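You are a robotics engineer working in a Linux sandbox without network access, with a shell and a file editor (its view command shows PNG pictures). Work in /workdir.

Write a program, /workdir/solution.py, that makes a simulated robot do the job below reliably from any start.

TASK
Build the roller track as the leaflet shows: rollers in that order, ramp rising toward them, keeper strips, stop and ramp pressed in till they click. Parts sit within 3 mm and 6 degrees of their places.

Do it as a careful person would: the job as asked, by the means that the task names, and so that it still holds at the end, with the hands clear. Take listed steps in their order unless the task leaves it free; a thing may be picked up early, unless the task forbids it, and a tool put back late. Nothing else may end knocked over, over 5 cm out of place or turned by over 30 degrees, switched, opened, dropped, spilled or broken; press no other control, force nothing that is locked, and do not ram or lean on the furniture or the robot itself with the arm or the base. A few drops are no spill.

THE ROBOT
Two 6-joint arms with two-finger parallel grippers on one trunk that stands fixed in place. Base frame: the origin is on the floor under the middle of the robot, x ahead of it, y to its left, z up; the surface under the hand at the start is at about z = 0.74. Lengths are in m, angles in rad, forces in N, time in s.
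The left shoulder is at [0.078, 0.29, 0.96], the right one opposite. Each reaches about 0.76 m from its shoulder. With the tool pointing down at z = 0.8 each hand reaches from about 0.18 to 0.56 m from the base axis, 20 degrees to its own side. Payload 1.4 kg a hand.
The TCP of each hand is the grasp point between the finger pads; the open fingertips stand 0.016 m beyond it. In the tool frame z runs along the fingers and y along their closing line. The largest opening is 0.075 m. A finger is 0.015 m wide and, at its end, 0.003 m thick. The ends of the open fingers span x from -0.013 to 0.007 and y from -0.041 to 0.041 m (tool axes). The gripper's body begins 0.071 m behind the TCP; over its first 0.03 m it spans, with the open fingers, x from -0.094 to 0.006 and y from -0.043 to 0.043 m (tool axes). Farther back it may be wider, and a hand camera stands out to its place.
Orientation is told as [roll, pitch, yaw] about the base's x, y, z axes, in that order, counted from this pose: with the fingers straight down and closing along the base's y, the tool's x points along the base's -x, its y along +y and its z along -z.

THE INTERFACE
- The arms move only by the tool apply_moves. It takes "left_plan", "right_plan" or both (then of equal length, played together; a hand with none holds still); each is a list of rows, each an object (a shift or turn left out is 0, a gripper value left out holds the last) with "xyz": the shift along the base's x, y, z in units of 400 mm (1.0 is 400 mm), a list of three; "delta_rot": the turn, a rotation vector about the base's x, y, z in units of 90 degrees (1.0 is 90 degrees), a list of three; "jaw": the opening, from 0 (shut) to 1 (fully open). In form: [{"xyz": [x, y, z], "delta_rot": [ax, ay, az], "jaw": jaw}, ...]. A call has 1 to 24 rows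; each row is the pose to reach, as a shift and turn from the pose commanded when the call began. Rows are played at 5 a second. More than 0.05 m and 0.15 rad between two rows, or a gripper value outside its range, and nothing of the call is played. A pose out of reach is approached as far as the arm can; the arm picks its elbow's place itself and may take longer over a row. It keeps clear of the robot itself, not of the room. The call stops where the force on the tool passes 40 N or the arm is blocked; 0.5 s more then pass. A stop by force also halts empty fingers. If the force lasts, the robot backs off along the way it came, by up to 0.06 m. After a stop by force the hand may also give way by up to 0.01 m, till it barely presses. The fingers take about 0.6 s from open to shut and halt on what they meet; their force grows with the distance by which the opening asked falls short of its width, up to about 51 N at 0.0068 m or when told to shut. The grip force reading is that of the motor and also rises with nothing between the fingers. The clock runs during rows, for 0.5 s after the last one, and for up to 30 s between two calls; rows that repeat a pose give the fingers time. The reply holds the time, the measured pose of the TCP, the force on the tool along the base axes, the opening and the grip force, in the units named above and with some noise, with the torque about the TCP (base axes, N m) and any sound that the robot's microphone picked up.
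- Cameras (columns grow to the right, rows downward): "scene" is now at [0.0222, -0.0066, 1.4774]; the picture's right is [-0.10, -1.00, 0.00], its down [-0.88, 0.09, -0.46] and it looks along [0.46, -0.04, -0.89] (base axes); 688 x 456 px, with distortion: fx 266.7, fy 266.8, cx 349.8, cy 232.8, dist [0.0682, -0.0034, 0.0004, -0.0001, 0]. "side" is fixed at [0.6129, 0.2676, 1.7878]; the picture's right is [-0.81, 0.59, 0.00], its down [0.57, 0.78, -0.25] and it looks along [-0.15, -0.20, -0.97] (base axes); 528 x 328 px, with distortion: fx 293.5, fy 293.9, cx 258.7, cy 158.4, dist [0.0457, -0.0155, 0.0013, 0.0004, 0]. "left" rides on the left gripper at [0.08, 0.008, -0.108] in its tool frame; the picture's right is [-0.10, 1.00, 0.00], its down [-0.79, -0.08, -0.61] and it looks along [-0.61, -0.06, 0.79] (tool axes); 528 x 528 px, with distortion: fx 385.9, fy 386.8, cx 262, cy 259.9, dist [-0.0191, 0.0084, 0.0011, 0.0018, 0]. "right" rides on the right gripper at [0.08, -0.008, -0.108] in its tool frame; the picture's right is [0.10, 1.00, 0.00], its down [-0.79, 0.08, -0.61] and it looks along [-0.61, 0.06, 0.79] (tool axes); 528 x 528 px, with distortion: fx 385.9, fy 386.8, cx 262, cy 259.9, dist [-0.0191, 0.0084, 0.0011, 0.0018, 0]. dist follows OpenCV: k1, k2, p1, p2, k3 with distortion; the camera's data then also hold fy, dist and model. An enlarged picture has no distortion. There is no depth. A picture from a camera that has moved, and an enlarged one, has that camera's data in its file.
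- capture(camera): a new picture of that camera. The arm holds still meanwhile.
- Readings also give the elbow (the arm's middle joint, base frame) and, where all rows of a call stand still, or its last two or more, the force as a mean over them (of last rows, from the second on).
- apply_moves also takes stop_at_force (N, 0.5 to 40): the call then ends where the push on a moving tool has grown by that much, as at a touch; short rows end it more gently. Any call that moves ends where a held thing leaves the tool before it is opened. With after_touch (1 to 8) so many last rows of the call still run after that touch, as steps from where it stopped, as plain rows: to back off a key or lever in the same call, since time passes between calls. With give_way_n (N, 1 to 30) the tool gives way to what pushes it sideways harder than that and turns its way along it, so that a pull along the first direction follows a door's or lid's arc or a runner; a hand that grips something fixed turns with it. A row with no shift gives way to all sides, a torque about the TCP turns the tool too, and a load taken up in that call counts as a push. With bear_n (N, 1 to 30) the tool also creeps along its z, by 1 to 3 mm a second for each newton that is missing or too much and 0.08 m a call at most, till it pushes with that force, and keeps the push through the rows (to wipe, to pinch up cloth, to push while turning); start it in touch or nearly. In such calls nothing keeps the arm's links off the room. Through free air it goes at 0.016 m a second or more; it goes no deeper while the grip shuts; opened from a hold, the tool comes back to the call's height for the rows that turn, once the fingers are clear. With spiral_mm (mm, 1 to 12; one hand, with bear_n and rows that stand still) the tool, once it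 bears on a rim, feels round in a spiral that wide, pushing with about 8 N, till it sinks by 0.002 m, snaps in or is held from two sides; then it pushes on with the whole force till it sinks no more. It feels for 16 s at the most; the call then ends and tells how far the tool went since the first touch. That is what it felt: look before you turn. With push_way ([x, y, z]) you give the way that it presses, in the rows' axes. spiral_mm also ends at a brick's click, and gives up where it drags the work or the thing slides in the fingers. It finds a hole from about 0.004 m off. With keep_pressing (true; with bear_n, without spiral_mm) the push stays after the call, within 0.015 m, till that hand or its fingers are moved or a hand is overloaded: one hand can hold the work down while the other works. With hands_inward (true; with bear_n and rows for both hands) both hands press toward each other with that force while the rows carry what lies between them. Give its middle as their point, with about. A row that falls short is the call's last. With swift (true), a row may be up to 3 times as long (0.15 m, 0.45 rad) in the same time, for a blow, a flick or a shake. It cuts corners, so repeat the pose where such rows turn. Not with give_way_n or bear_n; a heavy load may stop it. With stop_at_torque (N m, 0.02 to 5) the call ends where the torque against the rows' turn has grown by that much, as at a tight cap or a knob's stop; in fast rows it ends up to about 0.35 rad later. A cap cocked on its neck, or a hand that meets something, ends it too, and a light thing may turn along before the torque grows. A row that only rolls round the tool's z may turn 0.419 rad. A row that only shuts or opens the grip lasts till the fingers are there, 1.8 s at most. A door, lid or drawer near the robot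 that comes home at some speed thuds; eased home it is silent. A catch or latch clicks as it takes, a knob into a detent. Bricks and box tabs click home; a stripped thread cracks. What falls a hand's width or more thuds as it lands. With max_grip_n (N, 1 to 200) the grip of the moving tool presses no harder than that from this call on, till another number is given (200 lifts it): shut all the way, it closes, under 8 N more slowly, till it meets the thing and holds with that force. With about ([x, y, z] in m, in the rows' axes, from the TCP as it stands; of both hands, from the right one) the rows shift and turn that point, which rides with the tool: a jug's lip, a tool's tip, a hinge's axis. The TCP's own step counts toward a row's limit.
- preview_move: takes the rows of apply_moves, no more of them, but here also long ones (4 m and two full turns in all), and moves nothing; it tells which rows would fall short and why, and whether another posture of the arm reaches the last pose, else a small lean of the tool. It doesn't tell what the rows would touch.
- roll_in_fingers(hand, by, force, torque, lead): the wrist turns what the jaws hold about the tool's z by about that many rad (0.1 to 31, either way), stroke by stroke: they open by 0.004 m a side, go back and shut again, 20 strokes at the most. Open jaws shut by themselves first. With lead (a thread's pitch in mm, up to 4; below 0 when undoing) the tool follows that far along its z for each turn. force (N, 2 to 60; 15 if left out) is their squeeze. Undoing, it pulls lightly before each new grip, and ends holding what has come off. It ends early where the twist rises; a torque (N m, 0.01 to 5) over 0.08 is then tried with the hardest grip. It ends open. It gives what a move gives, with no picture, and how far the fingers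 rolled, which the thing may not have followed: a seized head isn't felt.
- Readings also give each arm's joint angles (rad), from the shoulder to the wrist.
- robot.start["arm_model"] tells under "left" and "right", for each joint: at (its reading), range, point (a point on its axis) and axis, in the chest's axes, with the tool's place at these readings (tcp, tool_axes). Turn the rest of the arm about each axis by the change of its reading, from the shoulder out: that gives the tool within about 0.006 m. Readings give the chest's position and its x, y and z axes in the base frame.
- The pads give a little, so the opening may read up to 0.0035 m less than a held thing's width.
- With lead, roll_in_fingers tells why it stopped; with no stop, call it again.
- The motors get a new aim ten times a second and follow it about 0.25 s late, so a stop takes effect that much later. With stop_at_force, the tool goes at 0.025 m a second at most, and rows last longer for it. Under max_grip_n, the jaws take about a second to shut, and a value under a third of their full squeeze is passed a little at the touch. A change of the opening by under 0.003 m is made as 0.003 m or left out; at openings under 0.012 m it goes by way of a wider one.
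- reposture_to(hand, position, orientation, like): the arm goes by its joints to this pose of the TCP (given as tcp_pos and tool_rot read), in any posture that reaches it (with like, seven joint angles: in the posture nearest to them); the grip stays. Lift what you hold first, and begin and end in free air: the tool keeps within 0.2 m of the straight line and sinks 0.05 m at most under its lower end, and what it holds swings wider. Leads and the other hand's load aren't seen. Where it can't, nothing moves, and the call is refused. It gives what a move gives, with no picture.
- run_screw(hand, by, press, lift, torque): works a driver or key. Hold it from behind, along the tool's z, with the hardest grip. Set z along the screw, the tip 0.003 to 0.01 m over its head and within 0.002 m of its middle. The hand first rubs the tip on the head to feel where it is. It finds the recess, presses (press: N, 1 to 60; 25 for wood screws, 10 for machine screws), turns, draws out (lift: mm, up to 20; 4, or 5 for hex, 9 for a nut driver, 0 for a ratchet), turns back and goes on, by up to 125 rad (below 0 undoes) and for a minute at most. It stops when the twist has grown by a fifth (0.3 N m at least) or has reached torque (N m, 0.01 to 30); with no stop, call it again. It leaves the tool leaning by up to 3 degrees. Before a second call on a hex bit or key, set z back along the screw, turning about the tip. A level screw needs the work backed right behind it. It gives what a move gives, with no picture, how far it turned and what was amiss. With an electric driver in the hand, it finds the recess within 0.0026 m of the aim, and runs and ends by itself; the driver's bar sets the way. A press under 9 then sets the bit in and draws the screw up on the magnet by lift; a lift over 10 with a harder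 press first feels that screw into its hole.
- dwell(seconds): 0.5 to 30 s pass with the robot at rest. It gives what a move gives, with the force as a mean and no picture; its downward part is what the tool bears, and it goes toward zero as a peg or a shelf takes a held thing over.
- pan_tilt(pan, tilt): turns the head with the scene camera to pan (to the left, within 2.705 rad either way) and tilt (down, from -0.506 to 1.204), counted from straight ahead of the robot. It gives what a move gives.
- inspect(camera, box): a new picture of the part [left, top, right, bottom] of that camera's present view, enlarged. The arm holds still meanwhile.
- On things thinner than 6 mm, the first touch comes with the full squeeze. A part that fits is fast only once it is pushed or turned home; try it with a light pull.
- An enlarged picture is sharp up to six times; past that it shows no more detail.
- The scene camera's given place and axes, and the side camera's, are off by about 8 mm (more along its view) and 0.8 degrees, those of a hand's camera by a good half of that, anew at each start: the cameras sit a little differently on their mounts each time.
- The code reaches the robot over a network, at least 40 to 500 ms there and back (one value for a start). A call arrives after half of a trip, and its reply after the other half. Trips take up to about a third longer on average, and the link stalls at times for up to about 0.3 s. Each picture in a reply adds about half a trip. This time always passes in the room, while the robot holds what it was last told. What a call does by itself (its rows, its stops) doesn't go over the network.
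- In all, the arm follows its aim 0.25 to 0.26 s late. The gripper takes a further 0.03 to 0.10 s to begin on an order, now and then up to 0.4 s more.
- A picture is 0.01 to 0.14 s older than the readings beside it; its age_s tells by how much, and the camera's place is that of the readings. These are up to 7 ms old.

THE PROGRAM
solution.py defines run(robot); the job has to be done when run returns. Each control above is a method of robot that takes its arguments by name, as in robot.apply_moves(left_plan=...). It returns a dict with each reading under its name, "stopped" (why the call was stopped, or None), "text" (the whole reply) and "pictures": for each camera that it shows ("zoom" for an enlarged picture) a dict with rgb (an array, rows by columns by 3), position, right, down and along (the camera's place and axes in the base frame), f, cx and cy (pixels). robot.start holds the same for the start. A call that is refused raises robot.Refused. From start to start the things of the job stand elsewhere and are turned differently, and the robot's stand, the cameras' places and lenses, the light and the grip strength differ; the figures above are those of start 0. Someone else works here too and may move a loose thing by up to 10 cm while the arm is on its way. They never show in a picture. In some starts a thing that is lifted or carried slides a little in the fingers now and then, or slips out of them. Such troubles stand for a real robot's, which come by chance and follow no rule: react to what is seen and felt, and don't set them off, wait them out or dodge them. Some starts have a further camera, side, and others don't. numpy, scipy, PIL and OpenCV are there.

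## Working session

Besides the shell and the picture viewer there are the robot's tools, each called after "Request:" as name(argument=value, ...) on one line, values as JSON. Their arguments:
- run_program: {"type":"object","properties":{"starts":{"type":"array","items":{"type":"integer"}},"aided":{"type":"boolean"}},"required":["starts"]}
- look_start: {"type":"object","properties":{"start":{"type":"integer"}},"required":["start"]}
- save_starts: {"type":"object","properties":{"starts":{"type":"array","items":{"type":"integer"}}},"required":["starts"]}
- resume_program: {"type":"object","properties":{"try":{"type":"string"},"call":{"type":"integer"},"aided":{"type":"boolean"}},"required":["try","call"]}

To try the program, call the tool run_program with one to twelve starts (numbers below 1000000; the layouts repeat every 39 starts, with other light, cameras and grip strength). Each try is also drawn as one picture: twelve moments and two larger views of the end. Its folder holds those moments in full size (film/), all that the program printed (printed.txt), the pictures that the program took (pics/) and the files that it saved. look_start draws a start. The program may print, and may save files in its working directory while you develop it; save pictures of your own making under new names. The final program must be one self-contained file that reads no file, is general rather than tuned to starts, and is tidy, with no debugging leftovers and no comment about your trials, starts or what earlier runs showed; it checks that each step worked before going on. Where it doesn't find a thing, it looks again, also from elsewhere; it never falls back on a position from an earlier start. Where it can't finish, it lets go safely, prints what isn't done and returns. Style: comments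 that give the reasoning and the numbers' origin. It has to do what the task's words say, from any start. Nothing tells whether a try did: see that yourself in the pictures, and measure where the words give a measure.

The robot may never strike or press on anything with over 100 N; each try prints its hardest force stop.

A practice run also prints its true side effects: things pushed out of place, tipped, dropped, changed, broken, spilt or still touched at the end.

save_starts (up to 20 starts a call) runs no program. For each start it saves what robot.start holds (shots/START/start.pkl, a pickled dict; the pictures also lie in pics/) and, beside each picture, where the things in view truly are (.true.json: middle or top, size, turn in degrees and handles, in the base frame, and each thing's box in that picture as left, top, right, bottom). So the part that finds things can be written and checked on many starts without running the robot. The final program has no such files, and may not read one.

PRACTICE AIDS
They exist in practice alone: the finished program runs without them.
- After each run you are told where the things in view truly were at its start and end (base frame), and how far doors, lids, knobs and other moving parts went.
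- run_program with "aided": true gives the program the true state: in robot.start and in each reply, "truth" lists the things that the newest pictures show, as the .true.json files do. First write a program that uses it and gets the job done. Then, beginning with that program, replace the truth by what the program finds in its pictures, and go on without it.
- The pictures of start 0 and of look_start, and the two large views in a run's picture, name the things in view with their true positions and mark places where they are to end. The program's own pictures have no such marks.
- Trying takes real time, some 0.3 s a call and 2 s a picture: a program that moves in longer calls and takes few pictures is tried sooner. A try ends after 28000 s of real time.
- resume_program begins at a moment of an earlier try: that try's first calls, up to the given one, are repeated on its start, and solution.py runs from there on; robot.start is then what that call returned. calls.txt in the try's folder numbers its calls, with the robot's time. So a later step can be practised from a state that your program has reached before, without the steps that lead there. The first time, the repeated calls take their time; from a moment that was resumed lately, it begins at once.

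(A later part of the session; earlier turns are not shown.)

```bash
cd /workdir; cat src/45* src/50*
```

```text
# ---------------------------------------------------------------- the view from above

VIEW_X, VIEW_Y = (0.10, 0.92), (-0.78, 0.78)  # the bench, as far as it matters to the arms
COARSE = 4  # mm to a pixel in the first search for things


def top_view(pictures):
    """Joins pictures of the scene camera into one that looks straight down, 1 mm to a pixel."""
    eye = pictures[0].told[:3, 3]
    axes = np.array([[0.0, -1, 0], [-1, 0, 0], [0, 0, -1]])
    f, cx, cy = (eye[2] - TABLE) / MM, (VIEW_Y[1] - eye[1]) / MM, (VIEW_X[1] - eye[0]) / MM
    size = (round(np.ptp(VIEW_Y) / MM), round(np.ptp(VIEW_X) / MM))
    total, weights = 0, 1e-9
    for pic in pictures:
        K = np.array([[pic.f[0], 0, pic.c[0]], [0, pic.f[1], pic.c[1]], [0, 0, 1]])
        H = K @ pic.told[:3, :3].T @ axes @ np.linalg.inv([[f, 0, cx], [0, f, cy], [0, 0, 1]])
        x, y = [np.minimum(np.arange(n), np.arange(n)[::-1]).clip(0, 25) / 25 for n in pic.size]
        rgb, weight = pic.rgb, np.outer(y, x).astype(np.float32)
        if pic.dist is not None:  # the whole view only fills in where no enlarged one lies
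            rgb, weight = cv2.undistort(rgb, K, pic.dist), weight * 1e-3
        rgb, weight = [cv2.warpPerspective(a, H, size, flags=cv2.WARP_INVERSE_MAP | how)
                       for a, how in ((rgb, cv2.INTER_CUBIC), (weight, cv2.INTER_LINEAR))]
        total, weights = total + rgb * weight[..., None], weights + weight[..., None]
    return Picture({"rgb": (total / weights + 0.5).astype(np.uint8), "f": f, "cx": cx, "cy": cy, "position": eye,
                    "right": axes[0], "down": axes[1], "along": axes[2]}, "scene")


def disc(width):
    return cv2.getStructuringElement(cv2.MORPH_ELLIPSE, (width, width))


def bench_area(view):
    """Mask of the open mat, and the outline of what stands at its far side (the two cards)."""
    mat = cv2.morphologyEx(view.paint("mat").astype(np.uint8), cv2.MORPH_OPEN, disc(9))
    outer = max(cv2.findContours(mat, cv2.RETR_EXTERNAL, cv2.CHAIN_APPROX_SIMPLE)[0], key=cv2.contourArea)
    area = cv2.fillConvexPoly(np.zeros_like(mat), cv2.convexHull(outer), 1)
    paper = cv2.morphologyEx(view.paint("white").astype(np.uint8), cv2.MORPH_OPEN, disc(7))
    cards = []
    for c in cv2.findContours(paper, cv2.RETR_EXTERNAL, cv2.CHAIN_APPROX_SIMPLE)[0]:
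        x, y, w, h = cv2.boundingRect(c)
        if y < 10 and w > 100:  # they reach out of the view at the top
            cards.append(cv2.convexHull(c)[:, 0])
            cv2.fillConvexPoly(area, cards[-1], 0)
    return cv2.erode(area, disc(7)), cards


def best_boxes(weight, length, width, count, step):
    """Middles (pixels) and headings of the boxes of that size (mm) with the highest mean weight."""
    small = cv2.resize(weight.astype(np.float32), None, fx=1 / COARSE, fy=1 / COARSE, interpolation=cv2.INTER_AREA)
    r = int(np.hypot(length, width) / 2 / COARSE) + 1
    down, right = np.mgrid[-r:r + 1, -r:r + 1] * COARSE
    yaws = np.arange(0, np.pi, step)
    scores = []
    for a in yaws:
        along, across = down * np.cos(a) + right * np.sin(a), right * np.cos(a) - down * np.sin(a)
        kernel = np.prod([np.clip((n / 2 - np.abs(d)) / COARSE + 0.5, 0, 1)
                          for n, d in ((length, along), (width, across))], axis=0)
        scores.append(cv2.filter2D(small, -1, (kernel / kernel.sum()).astype(np.float32), borderType=cv2.BORDER_CONSTANT))
    best, which = np.max(scores, axis=0), np.argmax(scores, axis=0)
    found = []
    for _ in range(count):
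        row, col = np.unravel_index(best.argmax(), best.shape)
        if best[row, col] > 0.15:
            found.append(((np.array([col, row]) + 0.5) * COARSE - 0.5, yaws[which[row, col]], best[row, col]))
        cv2.circle(best, (int(col), int(row)), int(0.8 * min(length, 60) / COARSE), 0, -1)
    return found


def cover(view, things, grow):
    mask = np.zeros(view.rgb.shape[:2], np.uint8)
    for t in things:
        silhouette(view, t.shape, t.T, mask)
    return cv2.dilate(mask, disc(2 * grow + 1)) > 0


def at_first(kind):
    """A fixture's shape before the work begins."""
    return FULL_RACK if kind is ROLLER_RACK else kind.shape


def find_fixture(view, kind, weight, depth_known):
    """A big flat thing (channel, rack or holder) where the weight is highest, with its fit."""
    length, width, height = np.ptp(kind.shape.hull, axis=0)
    fits = []
    for u, yaw, _ in best_boxes(weight, length / MM, width / MM, 2, 2.5 * DEG if kind is TRACK else 5 * DEG):
        p = view.ground(u, TABLE + height / 3)[0]
        for a in (yaw, yaw + np.pi)[:2 if kind is TRACK else 1]:
            T = pose(rot_z(a), [p[0], p[1], TABLE])
            spread = np.diag([0.008, 0.006, 0, 0, 0, 0.03])
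            if not depth_known:  # the camera's place is off by some 10 mm along its view, and by 0.8 degrees
                spread[:3, 2] = T[:3, :3].T @ unit(p - view.at[:3, 3]) * 0.012
                spread[3, 3] = spread[4, 4] = 0.8 * DEG
            fit = fit_shape(view, at_first(kind), inv(view.at) @ T, spread)
            merit = fit.share
            if kind is TRACK:  # the yellow label lies at the stop's end
                label = np.round(view.project(apply(fit.T, box(-195, -85, 2, 13, 3, 3) * MM))).astype(np.int32)
                patch = cv2.fillConvexPoly(np.zeros(weight.shape, np.uint8), cv2.convexHull(label), 1) > 0
                merit += 0.3 * view.paint("yellow")[patch].sum() / max(patch.sum(), 1)
            fits.append((merit, fit))
    fit = max(fits, key=lambda f: f[0], default=(0, None))[1]
    return fit if fit and fit.share > 0.3 else None


def level_camera(view, fits):
    """The camera's height and lean that put all these fitted things flat on the mat."""
    at = view.at
    for _ in range(2):
        H, g = np.diag(np.array([0.012, 0.8 * DEG, 0.8 * DEG]) ** -2), np.zeros(3)
        about = shift(*at[:3, 3])
        for fit in fits:
            T = at @ fit.T
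            flat = pose(rot_z(heading(T[:3, 0])), [T[0, 3], T[1, 3], TABLE])
            # Floor of the error: a model that is 0.3 % too big looks 2 mm too near.
            doubt = np.linalg.inv(fit.info + np.eye(6))[2:5, 2:5] + np.diag([0.001, 0.1 * DEG, 0.1 * DEG]) ** 2
            J = adjoint(inv(flat) @ about)[2:5, 2:5]
            H += J.T @ np.linalg.solve(doubt, J)
            g -= J.T @ np.linalg.solve(doubt, log_pose(inv(flat) @ T)[2:5])
        at = about @ motion(np.r_[0, 0, np.linalg.solve(H, g), 0]) @ inv(about) @ at
    return at


def find_fixtures(view, area):
    """Channel, racks and holders; sets the view's camera right on the way."""
    def share(*names):
        return np.any([view.paint(n) for n in names], axis=0) & (area > 0)

    mat, orange = view.paint("mat"), share("orange")
    weights = {TRACK: share("white") + 0.6 * share("yellow") + 0.3 * share("black") - 0.5 * mat,
               ROLLER_RACK: share("black", "red", "blue") + 0.8 * share("white") + 0.3 * orange - 1.0 * mat,
               STRIP_HOLDER: share("black") + 0.5 * orange - 1.0 * mat}
    found = []
    for kind in (TRACK, ROLLER_RACK, ROLLER_RACK, STRIP_HOLDER, STRIP_HOLDER):
        taken = cover(view, [Thing(k, view.at @ f.T) for k, f in found], 5)
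        fit = find_fixture(view, kind, np.where(taken, -1, weights[kind]), False)
        if fit:
            found.append((kind, fit))
    view.at = level_camera(view, [fit for _, fit in found])
    things = []
    for kind, fit in found:
        T = view.at @ fit.T
        p = view.ground(view.project(fit.T[:3, 3]), TABLE)[0]
        T = inv(view.at) @ pose(rot_z(heading(T[:3, 0])), p)
        fit = fit_shape(view, at_first(kind), T, np.diag([0.0015, 0.0015, 0, 0, 0, 0.005]))
        things.append(Thing(kind, view.at @ fit.T, fit.share))
    return things


def judge(pic, kind, fit, hiders, mask=None):
    """How well a fit explains the picture, from 0 to 1: by its edges, by its colour, and by
    how little of the mask (the colour that is still unexplained) lies right round it."""
    score = fit.share * painted(pic, kind, fit.T, hiders)[0] ** 2 - 0.002 * fit.strain
    if mask is not None:
        u = pic.project(apply(fit.T, kind.shape.hull))
        ring = np.zeros(mask.shape, np.uint8)
        for width, value in ((9, 1), (4, 0)):
            cv2.polylines(ring, [cv2.convexHull(np.round(u).astype(np.int32))], True, value, width)
        inside = silhouette(pic, kind.shape, pic.at @ fit.T, np.zeros_like(ring))
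        score *= 1 - mask[ring > inside].mean() if (ring > inside).any() else 0
    return score


def stances(view, kind, u, yaw, mask, keep):
    """The ways to lie, round the pixel u, whose silhouettes best match the mask."""
    r = int(np.ptp(kind.shape.hull, axis=0).max() / MM * 0.75) + 12
    origin = np.round(u).astype(int) - r
    patch = cv2.getRectSubPix(mask.astype(np.float32), (2 * r + 1, 2 * r + 1), tuple((origin + r).astype(float)))
    patch = cv2.resize(patch, None, fx=0.5, fy=0.5, interpolation=cv2.INTER_AREA)
    yaws = yaw + np.array([0, np.pi]) if kind is KEEPER else np.arange(0, np.pi * (1 if kind.round else 2), 10 * DEG)
    ranked = []
    for rest in kind.rests:
        high = apply(rest, kind.middle)[2]
        for a in yaws:
            T = pose(rot_z(a), view.ground(u, TABLE + high)[0] - high * UP) @ rest
            outline_px = (view.pixels(apply(T, kind.shape.hull)) - origin) / 2 - 5
            shape = np.zeros(np.array(patch.shape) - 10, np.uint8)
            cv2.fillConvexPoly(shape, cv2.convexHull(np.round(outline_px * 8).astype(np.int32)), 1, shift=3)
            rim = cv2.dilate(shape, disc(5)) - shape
            match = cv2.matchTemplate(patch, (shape - 0.5 * rim).astype(np.float32), cv2.TM_CCORR)
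            _, top, _, (col, row) = cv2.minMaxLoc(match)
            # Pixels of the colour that are explained count for, those claimed without it against.
            ranked.append((2 * top - shape.sum(), moved(T, np.array([5 - row, 5 - col, 0]) * 2 * MM)))
    ranked.sort(key=lambda s: -s[0])
    best = []
    for _, T in ranked:
        if len(best) < keep and all(apart(T, other)[1] > 25 * DEG for other in best):
            best.append(T)
    return best


def find_cradled(view, kind, known):
    """The best match for a roller in the free seats of racks and channel, or None."""
    found = []
    hiders = hiders_in(view, known, -1 * MM)
    for t in known:
        for seat in cradles([t]):
            T = inv(view.at) @ seat
            free = all(norm(u.middle - seat[:3, 3]) > 0.02 for u in known if u.kind.round)
            if free and painted(view, kind, T, hiders)[0] > 0.6:
                fit = fit_shape(view, kind.shape, T, play(kind, seat, [0.0015, 0.0015, 0], 0.01), hiders)
                # The empty channel is white and full of edges, too.
                found.append(Thing(kind, seat, fit.share - 0.3 * (t.kind is TRACK and "white" in kind.paints)))
    return max((t for t in found if t.score > 0.3), key=lambda t: t.score, default=None)


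def find_part(view, kind, mask, known):
    """The best match for a part among the pixels of the mask, or None."""
    length, width = {KEEPER: (200, 30), CARTON_STOP: (55, 45)}.get(kind, (38, 38))
    eye, best = view.at[:3, 3], None
    for u, yaw, weight in best_boxes(mask, length, width, 3, 3 * DEG if kind is KEEPER else 30 * DEG):
        if best and (best.score > 0.5 or weight < 0.4):
            break
        near = [t for t in known if t.shape.gap(apply(inv(t.T), view.ground(u, TABLE + 0.02)))[0] < length * MM]
        hiders = hiders_in(view, near, -1 * MM)
        for T in stances(view, kind, u, yaw, mask, 2 if kind.round else 8):
            for loose in (0.1, 1.0)[:1 + bool(near)]:  # next to other things it may lie on them, tipped
                turns = np.array([6, 1.5, 0] if kind is KEEPER else [7, 7, 0]) * loose + [0, 0, 3]
                spread = play(kind, T, [0.004, 0.004, 0], turns * DEG, rot_z(heading(T[:3, 0])))
                fit = fit_shape(view, kind.shape, inv(view.at) @ T, spread, hiders, keep=2)
                lain = grounded(kind, view.at @ fit.T, eye, near)
                fit = fit_shape(view, kind.shape, inv(view.at) @ lain, spread * [0.4, 0.4, 0, 0.2, 0.2, 0.2], hiders, 2)
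                # In doubt, the plain way to lie is the likelier one.
                score = judge(view, kind, fit, hiders, mask) - 0.03 * loose - 0.1 * (lain[2, 2] < -0.5)
                if best is None or score > best.score:
                    best = Thing(kind, lain if kind.round else view.at @ fit.T, score)
    return best if best and best.score > 0.2 else None


def find_parts(view, area, kinds, known):
    """Looks for one part of each of the kinds listed, outside of the known things."""
    found = []
    for kind in kinds:
        things = known + found
        alike = [t for t in things if kind.paints[0] in t.kind.paints or t.kind is TRACK and kind is CARTON_STOP]
        if kind is ENTRY_RAMP:  # shadows and the channel's grooves are dark too
            alike = things
        mask = view.paint(kind.paints[0]) & ~cover(view, alike, 1)
        mask &= (area if kind is not KEEPER else cv2.dilate(area, np.ones((21, 1)), iterations=3)) > 0
        if kind is CARTON_STOP:  # its pad belongs to it
            mask = cv2.morphologyEx(mask.astype(np.uint8), cv2.MORPH_CLOSE, disc(23)) > 0
        part = kind.round and find_cradled(view, kind, things) or find_part(view, kind, mask, things)
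        if part:
            found.append(part)
    return found


# ---------------------------------------------------------------- room to move

GRID = (round(np.ptp(VIEW_X) / MM), round(np.ptp(VIEW_Y) / MM))  # rows and columns, 1 mm each
MARGINS = np.array([0, 1, 2, 3, 5, 8]) * MM
TALL = 0.3  # the cards' and the folding rule's height


def cell(P):
    """Row and column of the height maps for points of the base frame."""
    return tuple(np.clip(((limits[1] - P[..., k]) / MM + 0.5).astype(np.int32), 0, GRID[k] - 1)
                 for k, limits in enumerate((VIEW_X, VIEW_Y)))


def raise_to(heights, shape, T):
    """Raises a height map to the top of a shape."""
    for V, E in zip(shape.corners, shape.planes):
        V, N = apply(T, V), E[:, :3] @ T[:3, :3].T
        d = E[:, 3] - N @ T[:3, 3]
        rows, cols = cell(V)
        r0, c0 = rows.min(), cols.min()
        patch = heights[r0:rows.max() + 1, c0:cols.max() + 1]
        corners = np.c_[cols - c0, rows - r0].astype(np.int32)
        r, c = np.nonzero(cv2.fillConvexPoly(np.zeros(patch.shape, np.uint8), cv2.convexHull(corners), 1))
        xy = np.c_[VIEW_X[1] - (r + r0) * MM, VIEW_Y[1] - (c + c0) * MM]
        roof = N[:, 2] > 0.2
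        top = np.min(-(xy @ N[roof, :2].T + d[roof]) / N[roof, 2], axis=1, initial=V[:, 2].max())
        patch[r, c] = np.maximum(patch[r, c], top)
    return heights


def on_grid(view, image):
    """An image that goes with a view from above, laid on the grid of the height maps."""
    u = np.array([[0, 0], [800, 0], [0, 800], [800, 800]], np.float32)
    cells = (np.array([VIEW_Y[1], VIEW_X[1]]) - view.ground(u, TABLE)[:, 1::-1]) / MM
    warp = cv2.getPerspectiveTransform(u, cells.astype(np.float32))
    return cv2.warpPerspective(image.astype(np.float32), warp, GRID[::-1], flags=cv2.INTER_NEAREST)


def tall_things(view, area, cards, things):
    """Height map of the cards, which lean back, and of whatever else stands on the far half of the mat."""
    paper = np.zeros_like(area)
    for card in cards:
        cv2.fillConvexPoly(paper, card, 1)
    other = cv2.morphologyEx((area & ~view.paint("mat") & ~cover(view, things, 8)).astype(np.uint8),
                             cv2.MORPH_OPEN, disc(7))
    other[round((VIEW_X[1] - 0.45) / MM):] = 0
    heights = np.maximum(other * TALL, np.minimum(4 * MM * cv2.distanceTransform(paper, cv2.DIST_L2, 3), TALL))
    heights = on_grid(view, heights)
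    return np.where(heights > 0, heights + TABLE, 0).astype(np.float32)


class Terrain:
    """Heights of what is on the mat, grown by each of the MARGINS. A hand that is clear of a
    height map is clear of it on the whole way straight down, too."""

    def __init__(self, tall, things):
        heights = tall.copy()
        for t in things:
            raise_to(heights, t.shape, t.T)
        self.maps = np.stack([cv2.dilate(heights, disc(2 * round(m / MM) + 1)) + 0.6 * m for m in MARGINS], -1)

    def room(self, P):
        """How many of the MARGINS each point keeps."""
        return (P[..., 2:] > self.maps[cell(P)]).sum(-1)

    def shortfall(self, P):
        """How far points must rise to be clear of the mat and of things, by the widest margin."""
        return float(np.max(np.maximum(self.maps[cell(P) + (-1,)], TABLE) - P[..., 2]))


def split_gripper():
    """The +y finger, from its pad's plane, and the hand without its fingers."""
    shut = make_gripper(0.0)
    rest, finger = Shape(), Shape()
    for V in shut.corners:
        (finger if V[:, 1].min() >= 0 else rest if V[:, 1].max() > 0 else Shape()).solid(V / MM)
    return finger.done(), rest.done()


ONE_FINGER, PALM = split_gripper()
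FINE, ROUGH, BODY_POINTS = ONE_FINGER.skin(0.002), ONE_FINGER.skin(0.006), PALM.skin(0.012)
FINGER_POINTS = np.vstack([FINE[FINE[:, 2] > 0.004], ROUGH[ROUGH[:, 2] <= 0.004]])  # dense near the tip


def finger_points(gap):
    one = FINGER_POINTS + np.multiply.outer(np.asarray(gap) / 2, [0, 1, 0])[..., None, :]
    return np.concatenate([one, one * [1, -1, 1]], -2)


def hand_points(gap):
    return np.vstack([finger_points(gap), BODY_POINTS])
```

```bash
cd /workdir; cat src/55* src/60* src/62*
```

```text
# ---------------------------------------------------------------- an arm

# The hand cameras as the pictures' data place them on the tool.
MOUNTS = {"left": pose(rot([-0.4963, -0.5476, 1.6021]), [0.08, 0.0077, -0.107]),
          "right": pose(rot([-0.5335, -0.4839, 1.4159]), [0.08, -0.0079, -0.1075])}
# What may be off between readings and truth, as standard deviations: the shoulder's place and
# turn, the joints' zeros, their give under load (rad per N m, about GIVE), the camera's mount.
GIVE = np.array([0, 0.001, 0.002, 0.01, 0.015, 0.005])
ARM_DOUBT = np.r_[np.array([12, 8, 6]) * MM, np.array([0.8, 1.2, 0.8]) * DEG, np.array([0.7, 1.3, 1.3, 3.5, 2, 2.5]) * DEG,
                  0.5 * GIVE + 0.0007, np.array([2.3, 2.3, 5.4]) * MM, [0.45 * DEG] * 3]
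LAG = np.array([0.005, 0.012, 0.010, 0.007, 0.007, 0.007])  # rad by which friction holds each joint back
RUN_UP = 0.025  # a fine move ends by sinking this far
ROUND_TIP = np.array([[0.02, 0, TIP], [-0.02, 0, TIP], [0, 0.02, TIP], [0, -0.02, TIP]])


class Trouble(Exception):
    """A step didn't go as planned."""


class Link:
    """The robot, and its newest readings."""

    def __init__(self, robot):
        self.robot, self.last = robot, robot.start
        self.snaps = 0

    def call(self, control, **arguments):
        self.last = getattr(self.robot, control)(**arguments)
        self.snaps += any("heard" in line and ("snap" in line or "click" in line) for line in self.last["text"].splitlines())
        return self.last

    def picture(self, camera, part=None):
        if part is None:
            return Picture(self.robot.capture(camera=camera)["pictures"][camera], camera)
        return Picture(self.robot.inspect(camera=camera, box=[int(b) for b in part])["pictures"]["zoom"], camera)


class Arm:
    """Poses named T are true ones, in the frame of the survey; q and aim are as the robot counts them."""

    def __init__(self, link, hand):
        self.link, self.hand = link, hand
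        self.aim = self.reading
        self.fault = np.zeros(len(ARM_DOUBT))
        self.doubt = np.diag(ARM_DOUBT ** 2)
        self.lag, self.side, self.runs = LAG.copy(), np.ones(6), 0  # of the approaches at the present place
        self.adrift = False  # a stop has reset the aim, to a pose that is only roughly known
        self.shoulder = shift(0.06, 0.3 * SIDE[hand], 0.96)
        self.held = self.width = None  # the part in the fingers, and its width there
        self.grip = self.meant = None  # its pose in the tool's frame: as last seen, and as it was meant

    def read(self, name):
        return np.array(self.link.last[f"{self.hand}_{name}"], float)

    @property
    def reading(self):
        roll, pitch, yaw = self.read("tool_rot")
        return pose(rot_z(yaw) @ rot_y(pitch) @ rot_x(roll) @ DOWN, self.read("tcp_pos"))

    @property
    def q(self):
        return joint_angles(self.hand, self.reading)[0]

    @property
    def gap(self):
        return float(self.read("finger_gap"))

    @property
    def base(self):
        return self.shoulder @ motion(self.fault[:6]) @ inv(self.shoulder)

    @property
    def mount(self):
        return MOUNTS[self.hand] @ motion(self.fault[18:])

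    @property
    def T(self):
        return self.tool_at(self.q)

    def bend(self, q):
        """By how much the links' angles differ from the motors'."""
        return self.fault[6:12] + (GIVE + self.fault[12:18]) * gravity_torques(self.hand, q)

    def tool_at(self, q):
        return self.base @ chain(self.hand, q + self.bend(q))[0]

    def angles_for(self, T):
        links = joint_angles(self.hand, inv(self.base) @ T)[0]
        return links - self.bend(links - self.bend(links))

    def leeway(self, T):
        """How far (rad) the poses T (..., 4, 4) keep the arm from its joints' ends and from full stretch."""
        links, slack = joint_angles(self.hand, inv(self.base) @ T)
        q = links - self.bend(np.array([0, 1.0, 1.0, 0.9, 1.57, 0]))
        straight = np.minimum(q[..., 2], links[..., 2]) - np.arctan2(0.06, 0.245) - LEAST_BEND
        return np.where(slack > 0, np.minimum(np.minimum(q - Q_LOW, Q_HIGH - q).min(-1), straight), -1)

    def camera_slopes(self, q):
        """The camera's pose, and its small motions (own frame) by each fault and by each joint."""
        T, P, A = chain(self.hand, q + self.bend(q))
        camera = T @ self.mount
        joints = adjoint(inv(camera)) @ np.vstack([np.cross(P, A).T, A.T])
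        camera = self.base @ camera
        base = adjoint(inv(camera) @ self.base @ self.shoulder)
        return camera, np.hstack([base, joints, joints * gravity_torques(self.hand, q), np.eye(6)]), joints

    def look(self, part=None):
        """A picture of the hand's camera, placed by the arm's model."""
        pic = self.link.picture(self.hand, part)
        pic.q = self.q
        pic.at = self.tool_at(pic.q) @ self.mount
        return pic

    def play(self, aims, jaw=None, may_stop=False, **options):
        """Goes through the aims, with rows put in where two lie too far apart for one step."""
        rows = []
        for a, b in zip([self.aim] + aims, aims):
            far, turn = apart(a, b)
            n = int(max(far / 0.04, turn / 0.13)) + 1
            rows += [blend(a, b, (i + 1) / n) for i in range(n)]
        while rows:
            now, rows = rows[:20], rows[20:]
            plan = [{"xyz": list((T - self.aim)[:3, 3] / 0.4),
                     "delta_rot": list(log_rot(T[:3, :3] @ self.aim[:3, :3].T) / (np.pi / 2))} for T in now]
            if jaw is not None:
                for row in plan:
                    row["jaw"] = float(np.clip(jaw / FULL_GAP, 0, 1))
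            reply = self.link.call("apply_moves", **{self.hand + "_plan": plan}, **options)
            self.aim = now[-1]
            if reply["stopped"]:
                self.aim, self.adrift = self.reading, True
                if not may_stop:
                    raise Trouble(reply["stopped"])
                break
        return self.link.last

    def aim_for(self, T, lead=0.0):
        return chain(self.hand, self.angles_for(T) + lead)[0]

    def fingers(self, gap, **options):
        self.play([self.aim] * 2, gap, **options)

    def nudge(self, d, steps=1, **options):
        """A straight move from the present aim."""
        return self.play([moved(self.aim, np.multiply(d, (i + 1) / steps)) for i in range(steps)], **options)

    def way_to(self, goal):
        """Poses from here to the goal: the wrist goes straight, its joints turn evenly."""
        ends = [self.T, goal]
        wrists = [apply(T, -WRIST_TO_TCP) for T in ends]
        qa, qb = [joint_angles(self.hand, inv(self.base) @ T)[0] for T in ends]
        n = int(max(apart(*ends)[0] / 0.025, np.abs(qb - qa).max() / 0.08)) + 1
        way = []
        for t in np.linspace(0, 1, n + 1):
            R = (self.base @ chain(self.hand, qa + (qb - qa) * t)[0])[:3, :3]
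            way.append(pose(R, wrists[0] + (wrists[1] - wrists[0]) * t + R @ WRIST_TO_TCP))
        return way

    def travel(self, goal, terrain, clear=0.015, jaw=None):
        """Goes to the goal, no higher than keeps the hand and its load clear of everything."""
        points = hand_points(max(self.gap, jaw or 0))[::2]
        if self.held:
            points = np.vstack([points, apply(self.grip, self.held.kind.skin[::3])])
        way = self.way_to(goal)
        heights = np.array([T[2, 3] + max(0.0, terrain.shortfall(apply(T, points)) + clear) for T in way])
        heights = np.max([np.pad(heights, 2, "edge")[k:k + len(way)] for k in range(5)], axis=0)
        heights = np.minimum(np.maximum.accumulate(heights), np.maximum.accumulate(heights[::-1])[::-1])
        way = [moved(T, (z - T[2, 3]) * UP) for T, z in zip(way, heights)]
        if self.leeway(np.array(way[1:])).min() < -0.1:
            raise Trouble("no way within reach")
        # The arm cuts corners, so it rests a row at the top of the lift and before sinking.
        aims = [self.aim_for(T) for T in way[:1] + way + way[-1:] + [goal]]
        self.lag, self.runs = np.clip(0.5 * (self.lag + LAG), 0, 2 * LAG), 0
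        self.play(aims[:2])
        self.play(aims[2:], jaw)

    def miss(self, T, points, back=UP):
        """How far the worst of these points of the tool is off; along `back` it matters less."""
        miss = apply(T, points) - apply(self.T, points)
        return float(np.linalg.norm(miss - 0.6 * np.outer(miss @ back, back), axis=1).max())

    def approach(self, T, back=UP, run=RUN_UP):
        """Friction and play leave each joint on the side it came from. So every joint comes from
        a set side, and the last stretch is straight, against `back`."""
        q, before = self.angles_for(T), self.angles_for(moved(T, run * back))
        self.side = np.where(q - before < -0.002, -1, 1)
        swing = before - self.side * np.maximum(4 * LAG - np.abs(q - before), 0)
        way = [before, swing, swing, (swing + before) / 2, before]
        way += [self.angles_for(moved(T, d * back)) for d in np.linspace(run, 0, int(run / 0.006) + 1)[1:]] + [q]
        self.play([chain(self.hand, a + self.side * self.lag)[0] for a in way])

    def learn(self, T):
        """Takes in what the last approach missed. The arm lands 0.4 mm off by chance, so the misses are averaged."""
        if self.adrift:
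            self.aim, self.adrift = chain(self.hand, self.q + self.side * self.lag)[0], False
        else:
            self.runs += 1
            self.lag = self.lag + self.side * (self.angles_for(T) - self.q) / min(self.runs + 0.4, 4)

    def settle(self, T, within=0.001, points=ROUND_TIP, back=UP, tries=5):
        """Brings these points of the tool to where they lie with the tool at T."""
        for attempt in range(tries):
            self.approach(T, back)
            done = self.miss(T, points, back) < within * (1 + 0.15 * attempt) and not self.adrift
            self.learn(T)
            if done:
                break
        note("  settle", self.hand, attempt, np.round((T - self.T)[:3, 3] * 1e3, 1), "%.2f" % (apart(T, self.T)[1] / DEG))

    def glide(self, start, end, step=0.006, **options):
        """Goes on in a straight line from the pose that the arm has approached."""
        n = int(apart(start, end)[0] / step) + 1
        way = [blend(start, end, min(i / n, 1)) for i in range(1, n + 2)]
        return self.play([self.aim_for(T, self.side * self.lag) for T in way], **options)


# ---------------------------------------------------------------- where the hands truly are

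def compound(things):
    """Several things as one shape, in the base frame."""
    s = Shape()
    for t in things:
        E, R = t.shape.edges, t.T[:3, :3]
        s.edges += list(np.c_[apply(t.T, E[:, :3]), apply(t.T, E[:, 3:6]), E[:, 6:9] @ R.T, E[:, 9:12] @ R.T, E[:, 12:]])
        for V in t.shape.corners:
            s.solid(apply(t.T, V) / MM)
    return s.done()


def root(covariance):
    """A spread (standard motions as columns) with this covariance."""
    return np.linalg.cholesky(covariance + 1e-12 * np.eye(len(covariance)))


def own_hand(arm):
    """The gripper as a hider in its own camera's pictures."""
    fingers = make_gripper(arm.gap)
    del fingers.planes[-1]  # the camera itself
    return fingers, inv(arm.mount), 1.5 * MM


def view_pose(arm, R, point, distance, pixel=(262, 170)):
    """The tool pose of orientation R whose camera has the point at that pixel (above the fingers)."""
    ray = unit([(pixel[0] - 262) / 386, (pixel[1] - 260) / 386, 1])
    return pose(R, point - R @ apply(arm.mount, ray * distance))


class Calibration:
    """The readings are off by up to 25 mm and 7 degrees. This fits each arm's faults, and small
    corrections to the fixtures' places, to what the hand cameras see of the fixtures."""

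    def __init__(self, arms, fixtures):
        self.arms, self.fixtures = arms, fixtures
        self.first = [t.T for t in fixtures]
        self.sights = []  # arm, joint angles, fixture's index (None: the fingers), fit
        self.prior = np.r_[ARM_DOUBT, ARM_DOUBT, [0.001, 0.001, 0.2 * DEG] * len(fixtures)]
        self.x = np.zeros(len(self.prior))

    def solve(self):
        n = len(ARM_DOUBT)
        for _ in range(4):
            H, g = np.diag(self.prior ** -2), -self.x / self.prior ** 2
            for arm, q, k, fit in self.sights:
                J, own = np.zeros((6, len(self.x))), slice(n * self.arms.index(arm), n * (self.arms.index(arm) + 1))
                back = adjoint(inv(fit.T))
                noise = np.linalg.inv(fit.info + np.eye(6) / 0.05 ** 2)
                if k is None:
                    expected = inv(arm.mount)
                    J[:, own][:, 18:] = -back
                else:
                    camera, faults, joints = arm.camera_slopes(q)
                    expected = inv(camera) @ self.fixtures[k].T
                    J[:, own] = -back @ faults
                    J[[0, 1, 5], 2 * n + 3 * k + np.arange(3)] = 1
                    joints = back @ joints * 0.001  # each joint's play
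                    noise += joints @ joints.T + np.diag([0.2 * MM] * 3 + [0.001] * 3) ** 2
                miss, W = log_pose(inv(expected) @ fit.T), np.linalg.inv(noise)
                W /= 1 + miss @ W @ miss / 40 * (len(self.sights) > 12)  # a wrong fit counts for little
                H, g = H + J.T @ W @ J, g + J.T @ W @ miss
            self.x += np.linalg.solve(H, g)
            for i, arm in enumerate(self.arms):
                arm.fault = self.x[n * i:n * i + n].copy()
                arm.doubt = np.linalg.inv(H)[n * i:n * i + n, n * i:n * i + n]
            for t, T, (x, y, yaw) in zip(self.fixtures, self.first, self.x[2 * n:].reshape(-1, 3)):
                t.T = T @ pose(rot_z(yaw), (x, y, 0))

    def see_fingers(self, arm):
        pic = arm.look()
        spread = adjoint(arm.mount) @ root(arm.doubt[18:, 18:] + np.diag([0.0005] * 3 + [0.002] * 3) ** 2)
        fingers = own_hand(arm)[0]
        fit = fit_shape(pic, fingers, inv(arm.mount), spread)
        if fit.share > 0.5:
            self.sights.append((arm, None, None, fit))
            self.solve()
        return fit.share

    def see_fixtures(self, arm, pic, parts):
        """Finds the whole bench in the picture, then each fixture on its own."""
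        camera, faults, joints = arm.camera_slopes(pic.q)
        hand = pic.hand
        rollers = [t for t in parts if t.kind.round]
        pic.at = camera
        doubt = faults @ arm.doubt @ faults.T + joints @ joints.T * 0.002 ** 2
        bench = fit_shape(pic, compound(self.fixtures + rollers), inv(camera), adjoint(camera) @ root(doubt), [hand], 6)
        if bench.share < 0.42:
            return bench.share, []
        pic.at = inv(bench.T)
        shares = []
        for k, t in enumerate(self.fixtures):
            hiders = [hand] + hiders_in(pic, [u for u in self.fixtures + parts if u is not t], 1.5 * MM)
            spread = np.diag([0.0015] * 3 + [0.5 * DEG] * 3)
            fit = fit_shape(pic, t.shape, bench.T @ t.T, spread, hiders)
            shares.append((round(float(fit.share), 2), int(fit.seen)))
            if fit.share > 0.55 and fit.seen > 500:
                self.sights.append((arm, pic.q, k, fit))
        self.solve()
        return bench.share, shares


# ---------------------------------------------------------------- ways to hold a part

X, Y = np.eye(3)[:2]


def tool_on(point, closing, approach, tilt=0, depth=0):
    """A tool pose whose fingers lie over a point and end `depth` beyond it (mm), tilted about the closing line."""
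    approach = rot(closing * tilt * DEG) @ approach
    return pose(np.c_[np.cross(closing, approach), closing, approach], (point + depth * approach) * MM - TIP * approach)


def grasp(held, width, cost, at=None, span=None):
    """held: the tool's pose in the part's frame, with the part flat to the pads and `width` mm wide.
    A grasp from askew begins `at` another pose, where the part spans more. cost: how poor a hold it is."""
    return held, width * MM, cost, held if at is None else at, (span or width) * MM


class Grasps:
    """A table of grasps, each also with the hand turned half round, and on each of the part's twins."""

    def __init__(self, kind, rows):
        table = [(twin @ held @ flip, width, cost, twin @ at @ flip, span)
                 for held, width, cost, at, span in rows for flip in EITHER_WAY
                 if PALM.gap(apply(inv(held @ flip), kind.skin[::8])).min() > 0.006 for twin in kind.twins]
        keys = np.round([np.r_[row[3][:3].ravel(), row[1]] for row in table], 5) + 0.0
        table = [table[i] for i in np.unique(keys, axis=0, return_index=True)[1]]
        self.held, self.width, self.cost, self.at, self.span = [np.array(column) for column in zip(*table)]
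        self.square = np.abs(self.at - self.held).max((1, 2)) < 0.03


def roller_grasps():
    """By its end faces, above the hubs. That centres it in the one direction in which it fits tightly."""
    for above, cost in ((9.5, 0), (11.5, 0.6)):
        yield grasp(tool_on(above * UP, Y, -UP), 40, cost)


def standing_strip_grasps():
    """Across the head, at the places that come to lie between two rollers."""
    for x in (0, 52, -52):
        for tilt in range(-30, 31, 10):
            for depth, lean in ((7, 0), (5.5, 0), (5.5, 10), (5.5, 20)):
                point, R = np.array([x, 0, 38 - depth]), rot_x(lean * DEG)
                cost = (tilt / 30) ** 2 + abs(x) / 100 + (7 - depth) / 3 + lean / 5
                yield grasp(tool_on(point, Y, -UP, tilt), 13.2, cost, tool_on(point, R @ Y, R @ -UP, tilt), 13.2 + lean / 8)


def lying_strip_grasps():
    """From the head's top to the web's edge, or to the step under the head.

    Many strips lie beyond the reach of an upright hand. Fingertips that end at different heights
    lean the hand; and a tilted hand that comes from askew turns the strip toward the robot.
    """
    ways = [(0, web, head, (web + 2) / 2 * (web > -2) + (head + 1) / 4 * (head > -1))
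            for web, head in ((-3, -3), (-1.5, -1.5), (-1.2, -5), (0.3, -5), (-1.2, 1.5), (-1, 4), (0.3, 0.3))]
    ways += [(30, 3, 3 - 8 * np.tan(lean * DEG), 4 + lean / 10) for lean in (15, 25, 33, 40)]
    for x in range(-80, 81, 20):
        for tilt in (0, -15, 15, -30, 30, 45, -45):
            for z, low, top, cost in ways:
                # A tilted fingertip ends in a corner, 6 mm from its middle.
                tip = np.array([x, (low + top) / 2 + 6 * np.sin(abs(tilt) * DEG), (38 + z) / 2])
                closing = unit([0, top - low, 38 - z])
                for askew in (0, 15, 28)[:3 if abs(tilt) >= 30 and top > 0 and z == 0 else 1]:
                    R = rot_y(-askew * np.sign(tilt) * DEG)
                    yield grasp(tool_on(tip, UP, -Y, tilt), 38 - z, cost + (tilt / 30) ** 2 + (x / 70) ** 2 + askew / 3,
                                tool_on(tip, R @ closing, R @ np.cross(closing, -X), tilt),
                                (38 - z) / np.cos(askew * DEG) + 24 * np.tan(askew * DEG))


def stop_grasps():
    for tilt in range(0, 181, 15):
        for z in (50, 60):
            yield grasp(tool_on(z * UP, Y, -UP, tilt, 7), 50, 0.3 + (z - 50) / 30)
        if tilt >= 90:
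            yield grasp(tool_on(12 * UP, Y, -UP, tilt, 7), 43.2, 0.8)
    for tilt in range(0, 91, 15):
        yield grasp(tool_on(56 * UP, X, -UP, tilt, 7), 20.8, 0)


def ramp_grasps():
    for tilt in range(-180, 180, 15):
        for point, cost in (((0, 0, 18), 0), ((-3, 0, 29), 0.4), ((0, 0, 10), 0.4)):
            yield grasp(tool_on(np.array(point), Y, -UP, tilt, 6), 43.2, cost)
        for z, cost in ((18, 0), (26, 0.4)):
            yield grasp(tool_on(z * UP, X, -UP, tilt, 5), 29.2, cost)


GRASPS = {kind.shape: Grasps(kind, rows) for kind, rows in (
    (ROLLERS["white"], roller_grasps()), (KEEPER, [*standing_strip_grasps(), *lying_strip_grasps()]),
    (CARTON_STOP, stop_grasps()), (ENTRY_RAMP, ramp_grasps()))}
```

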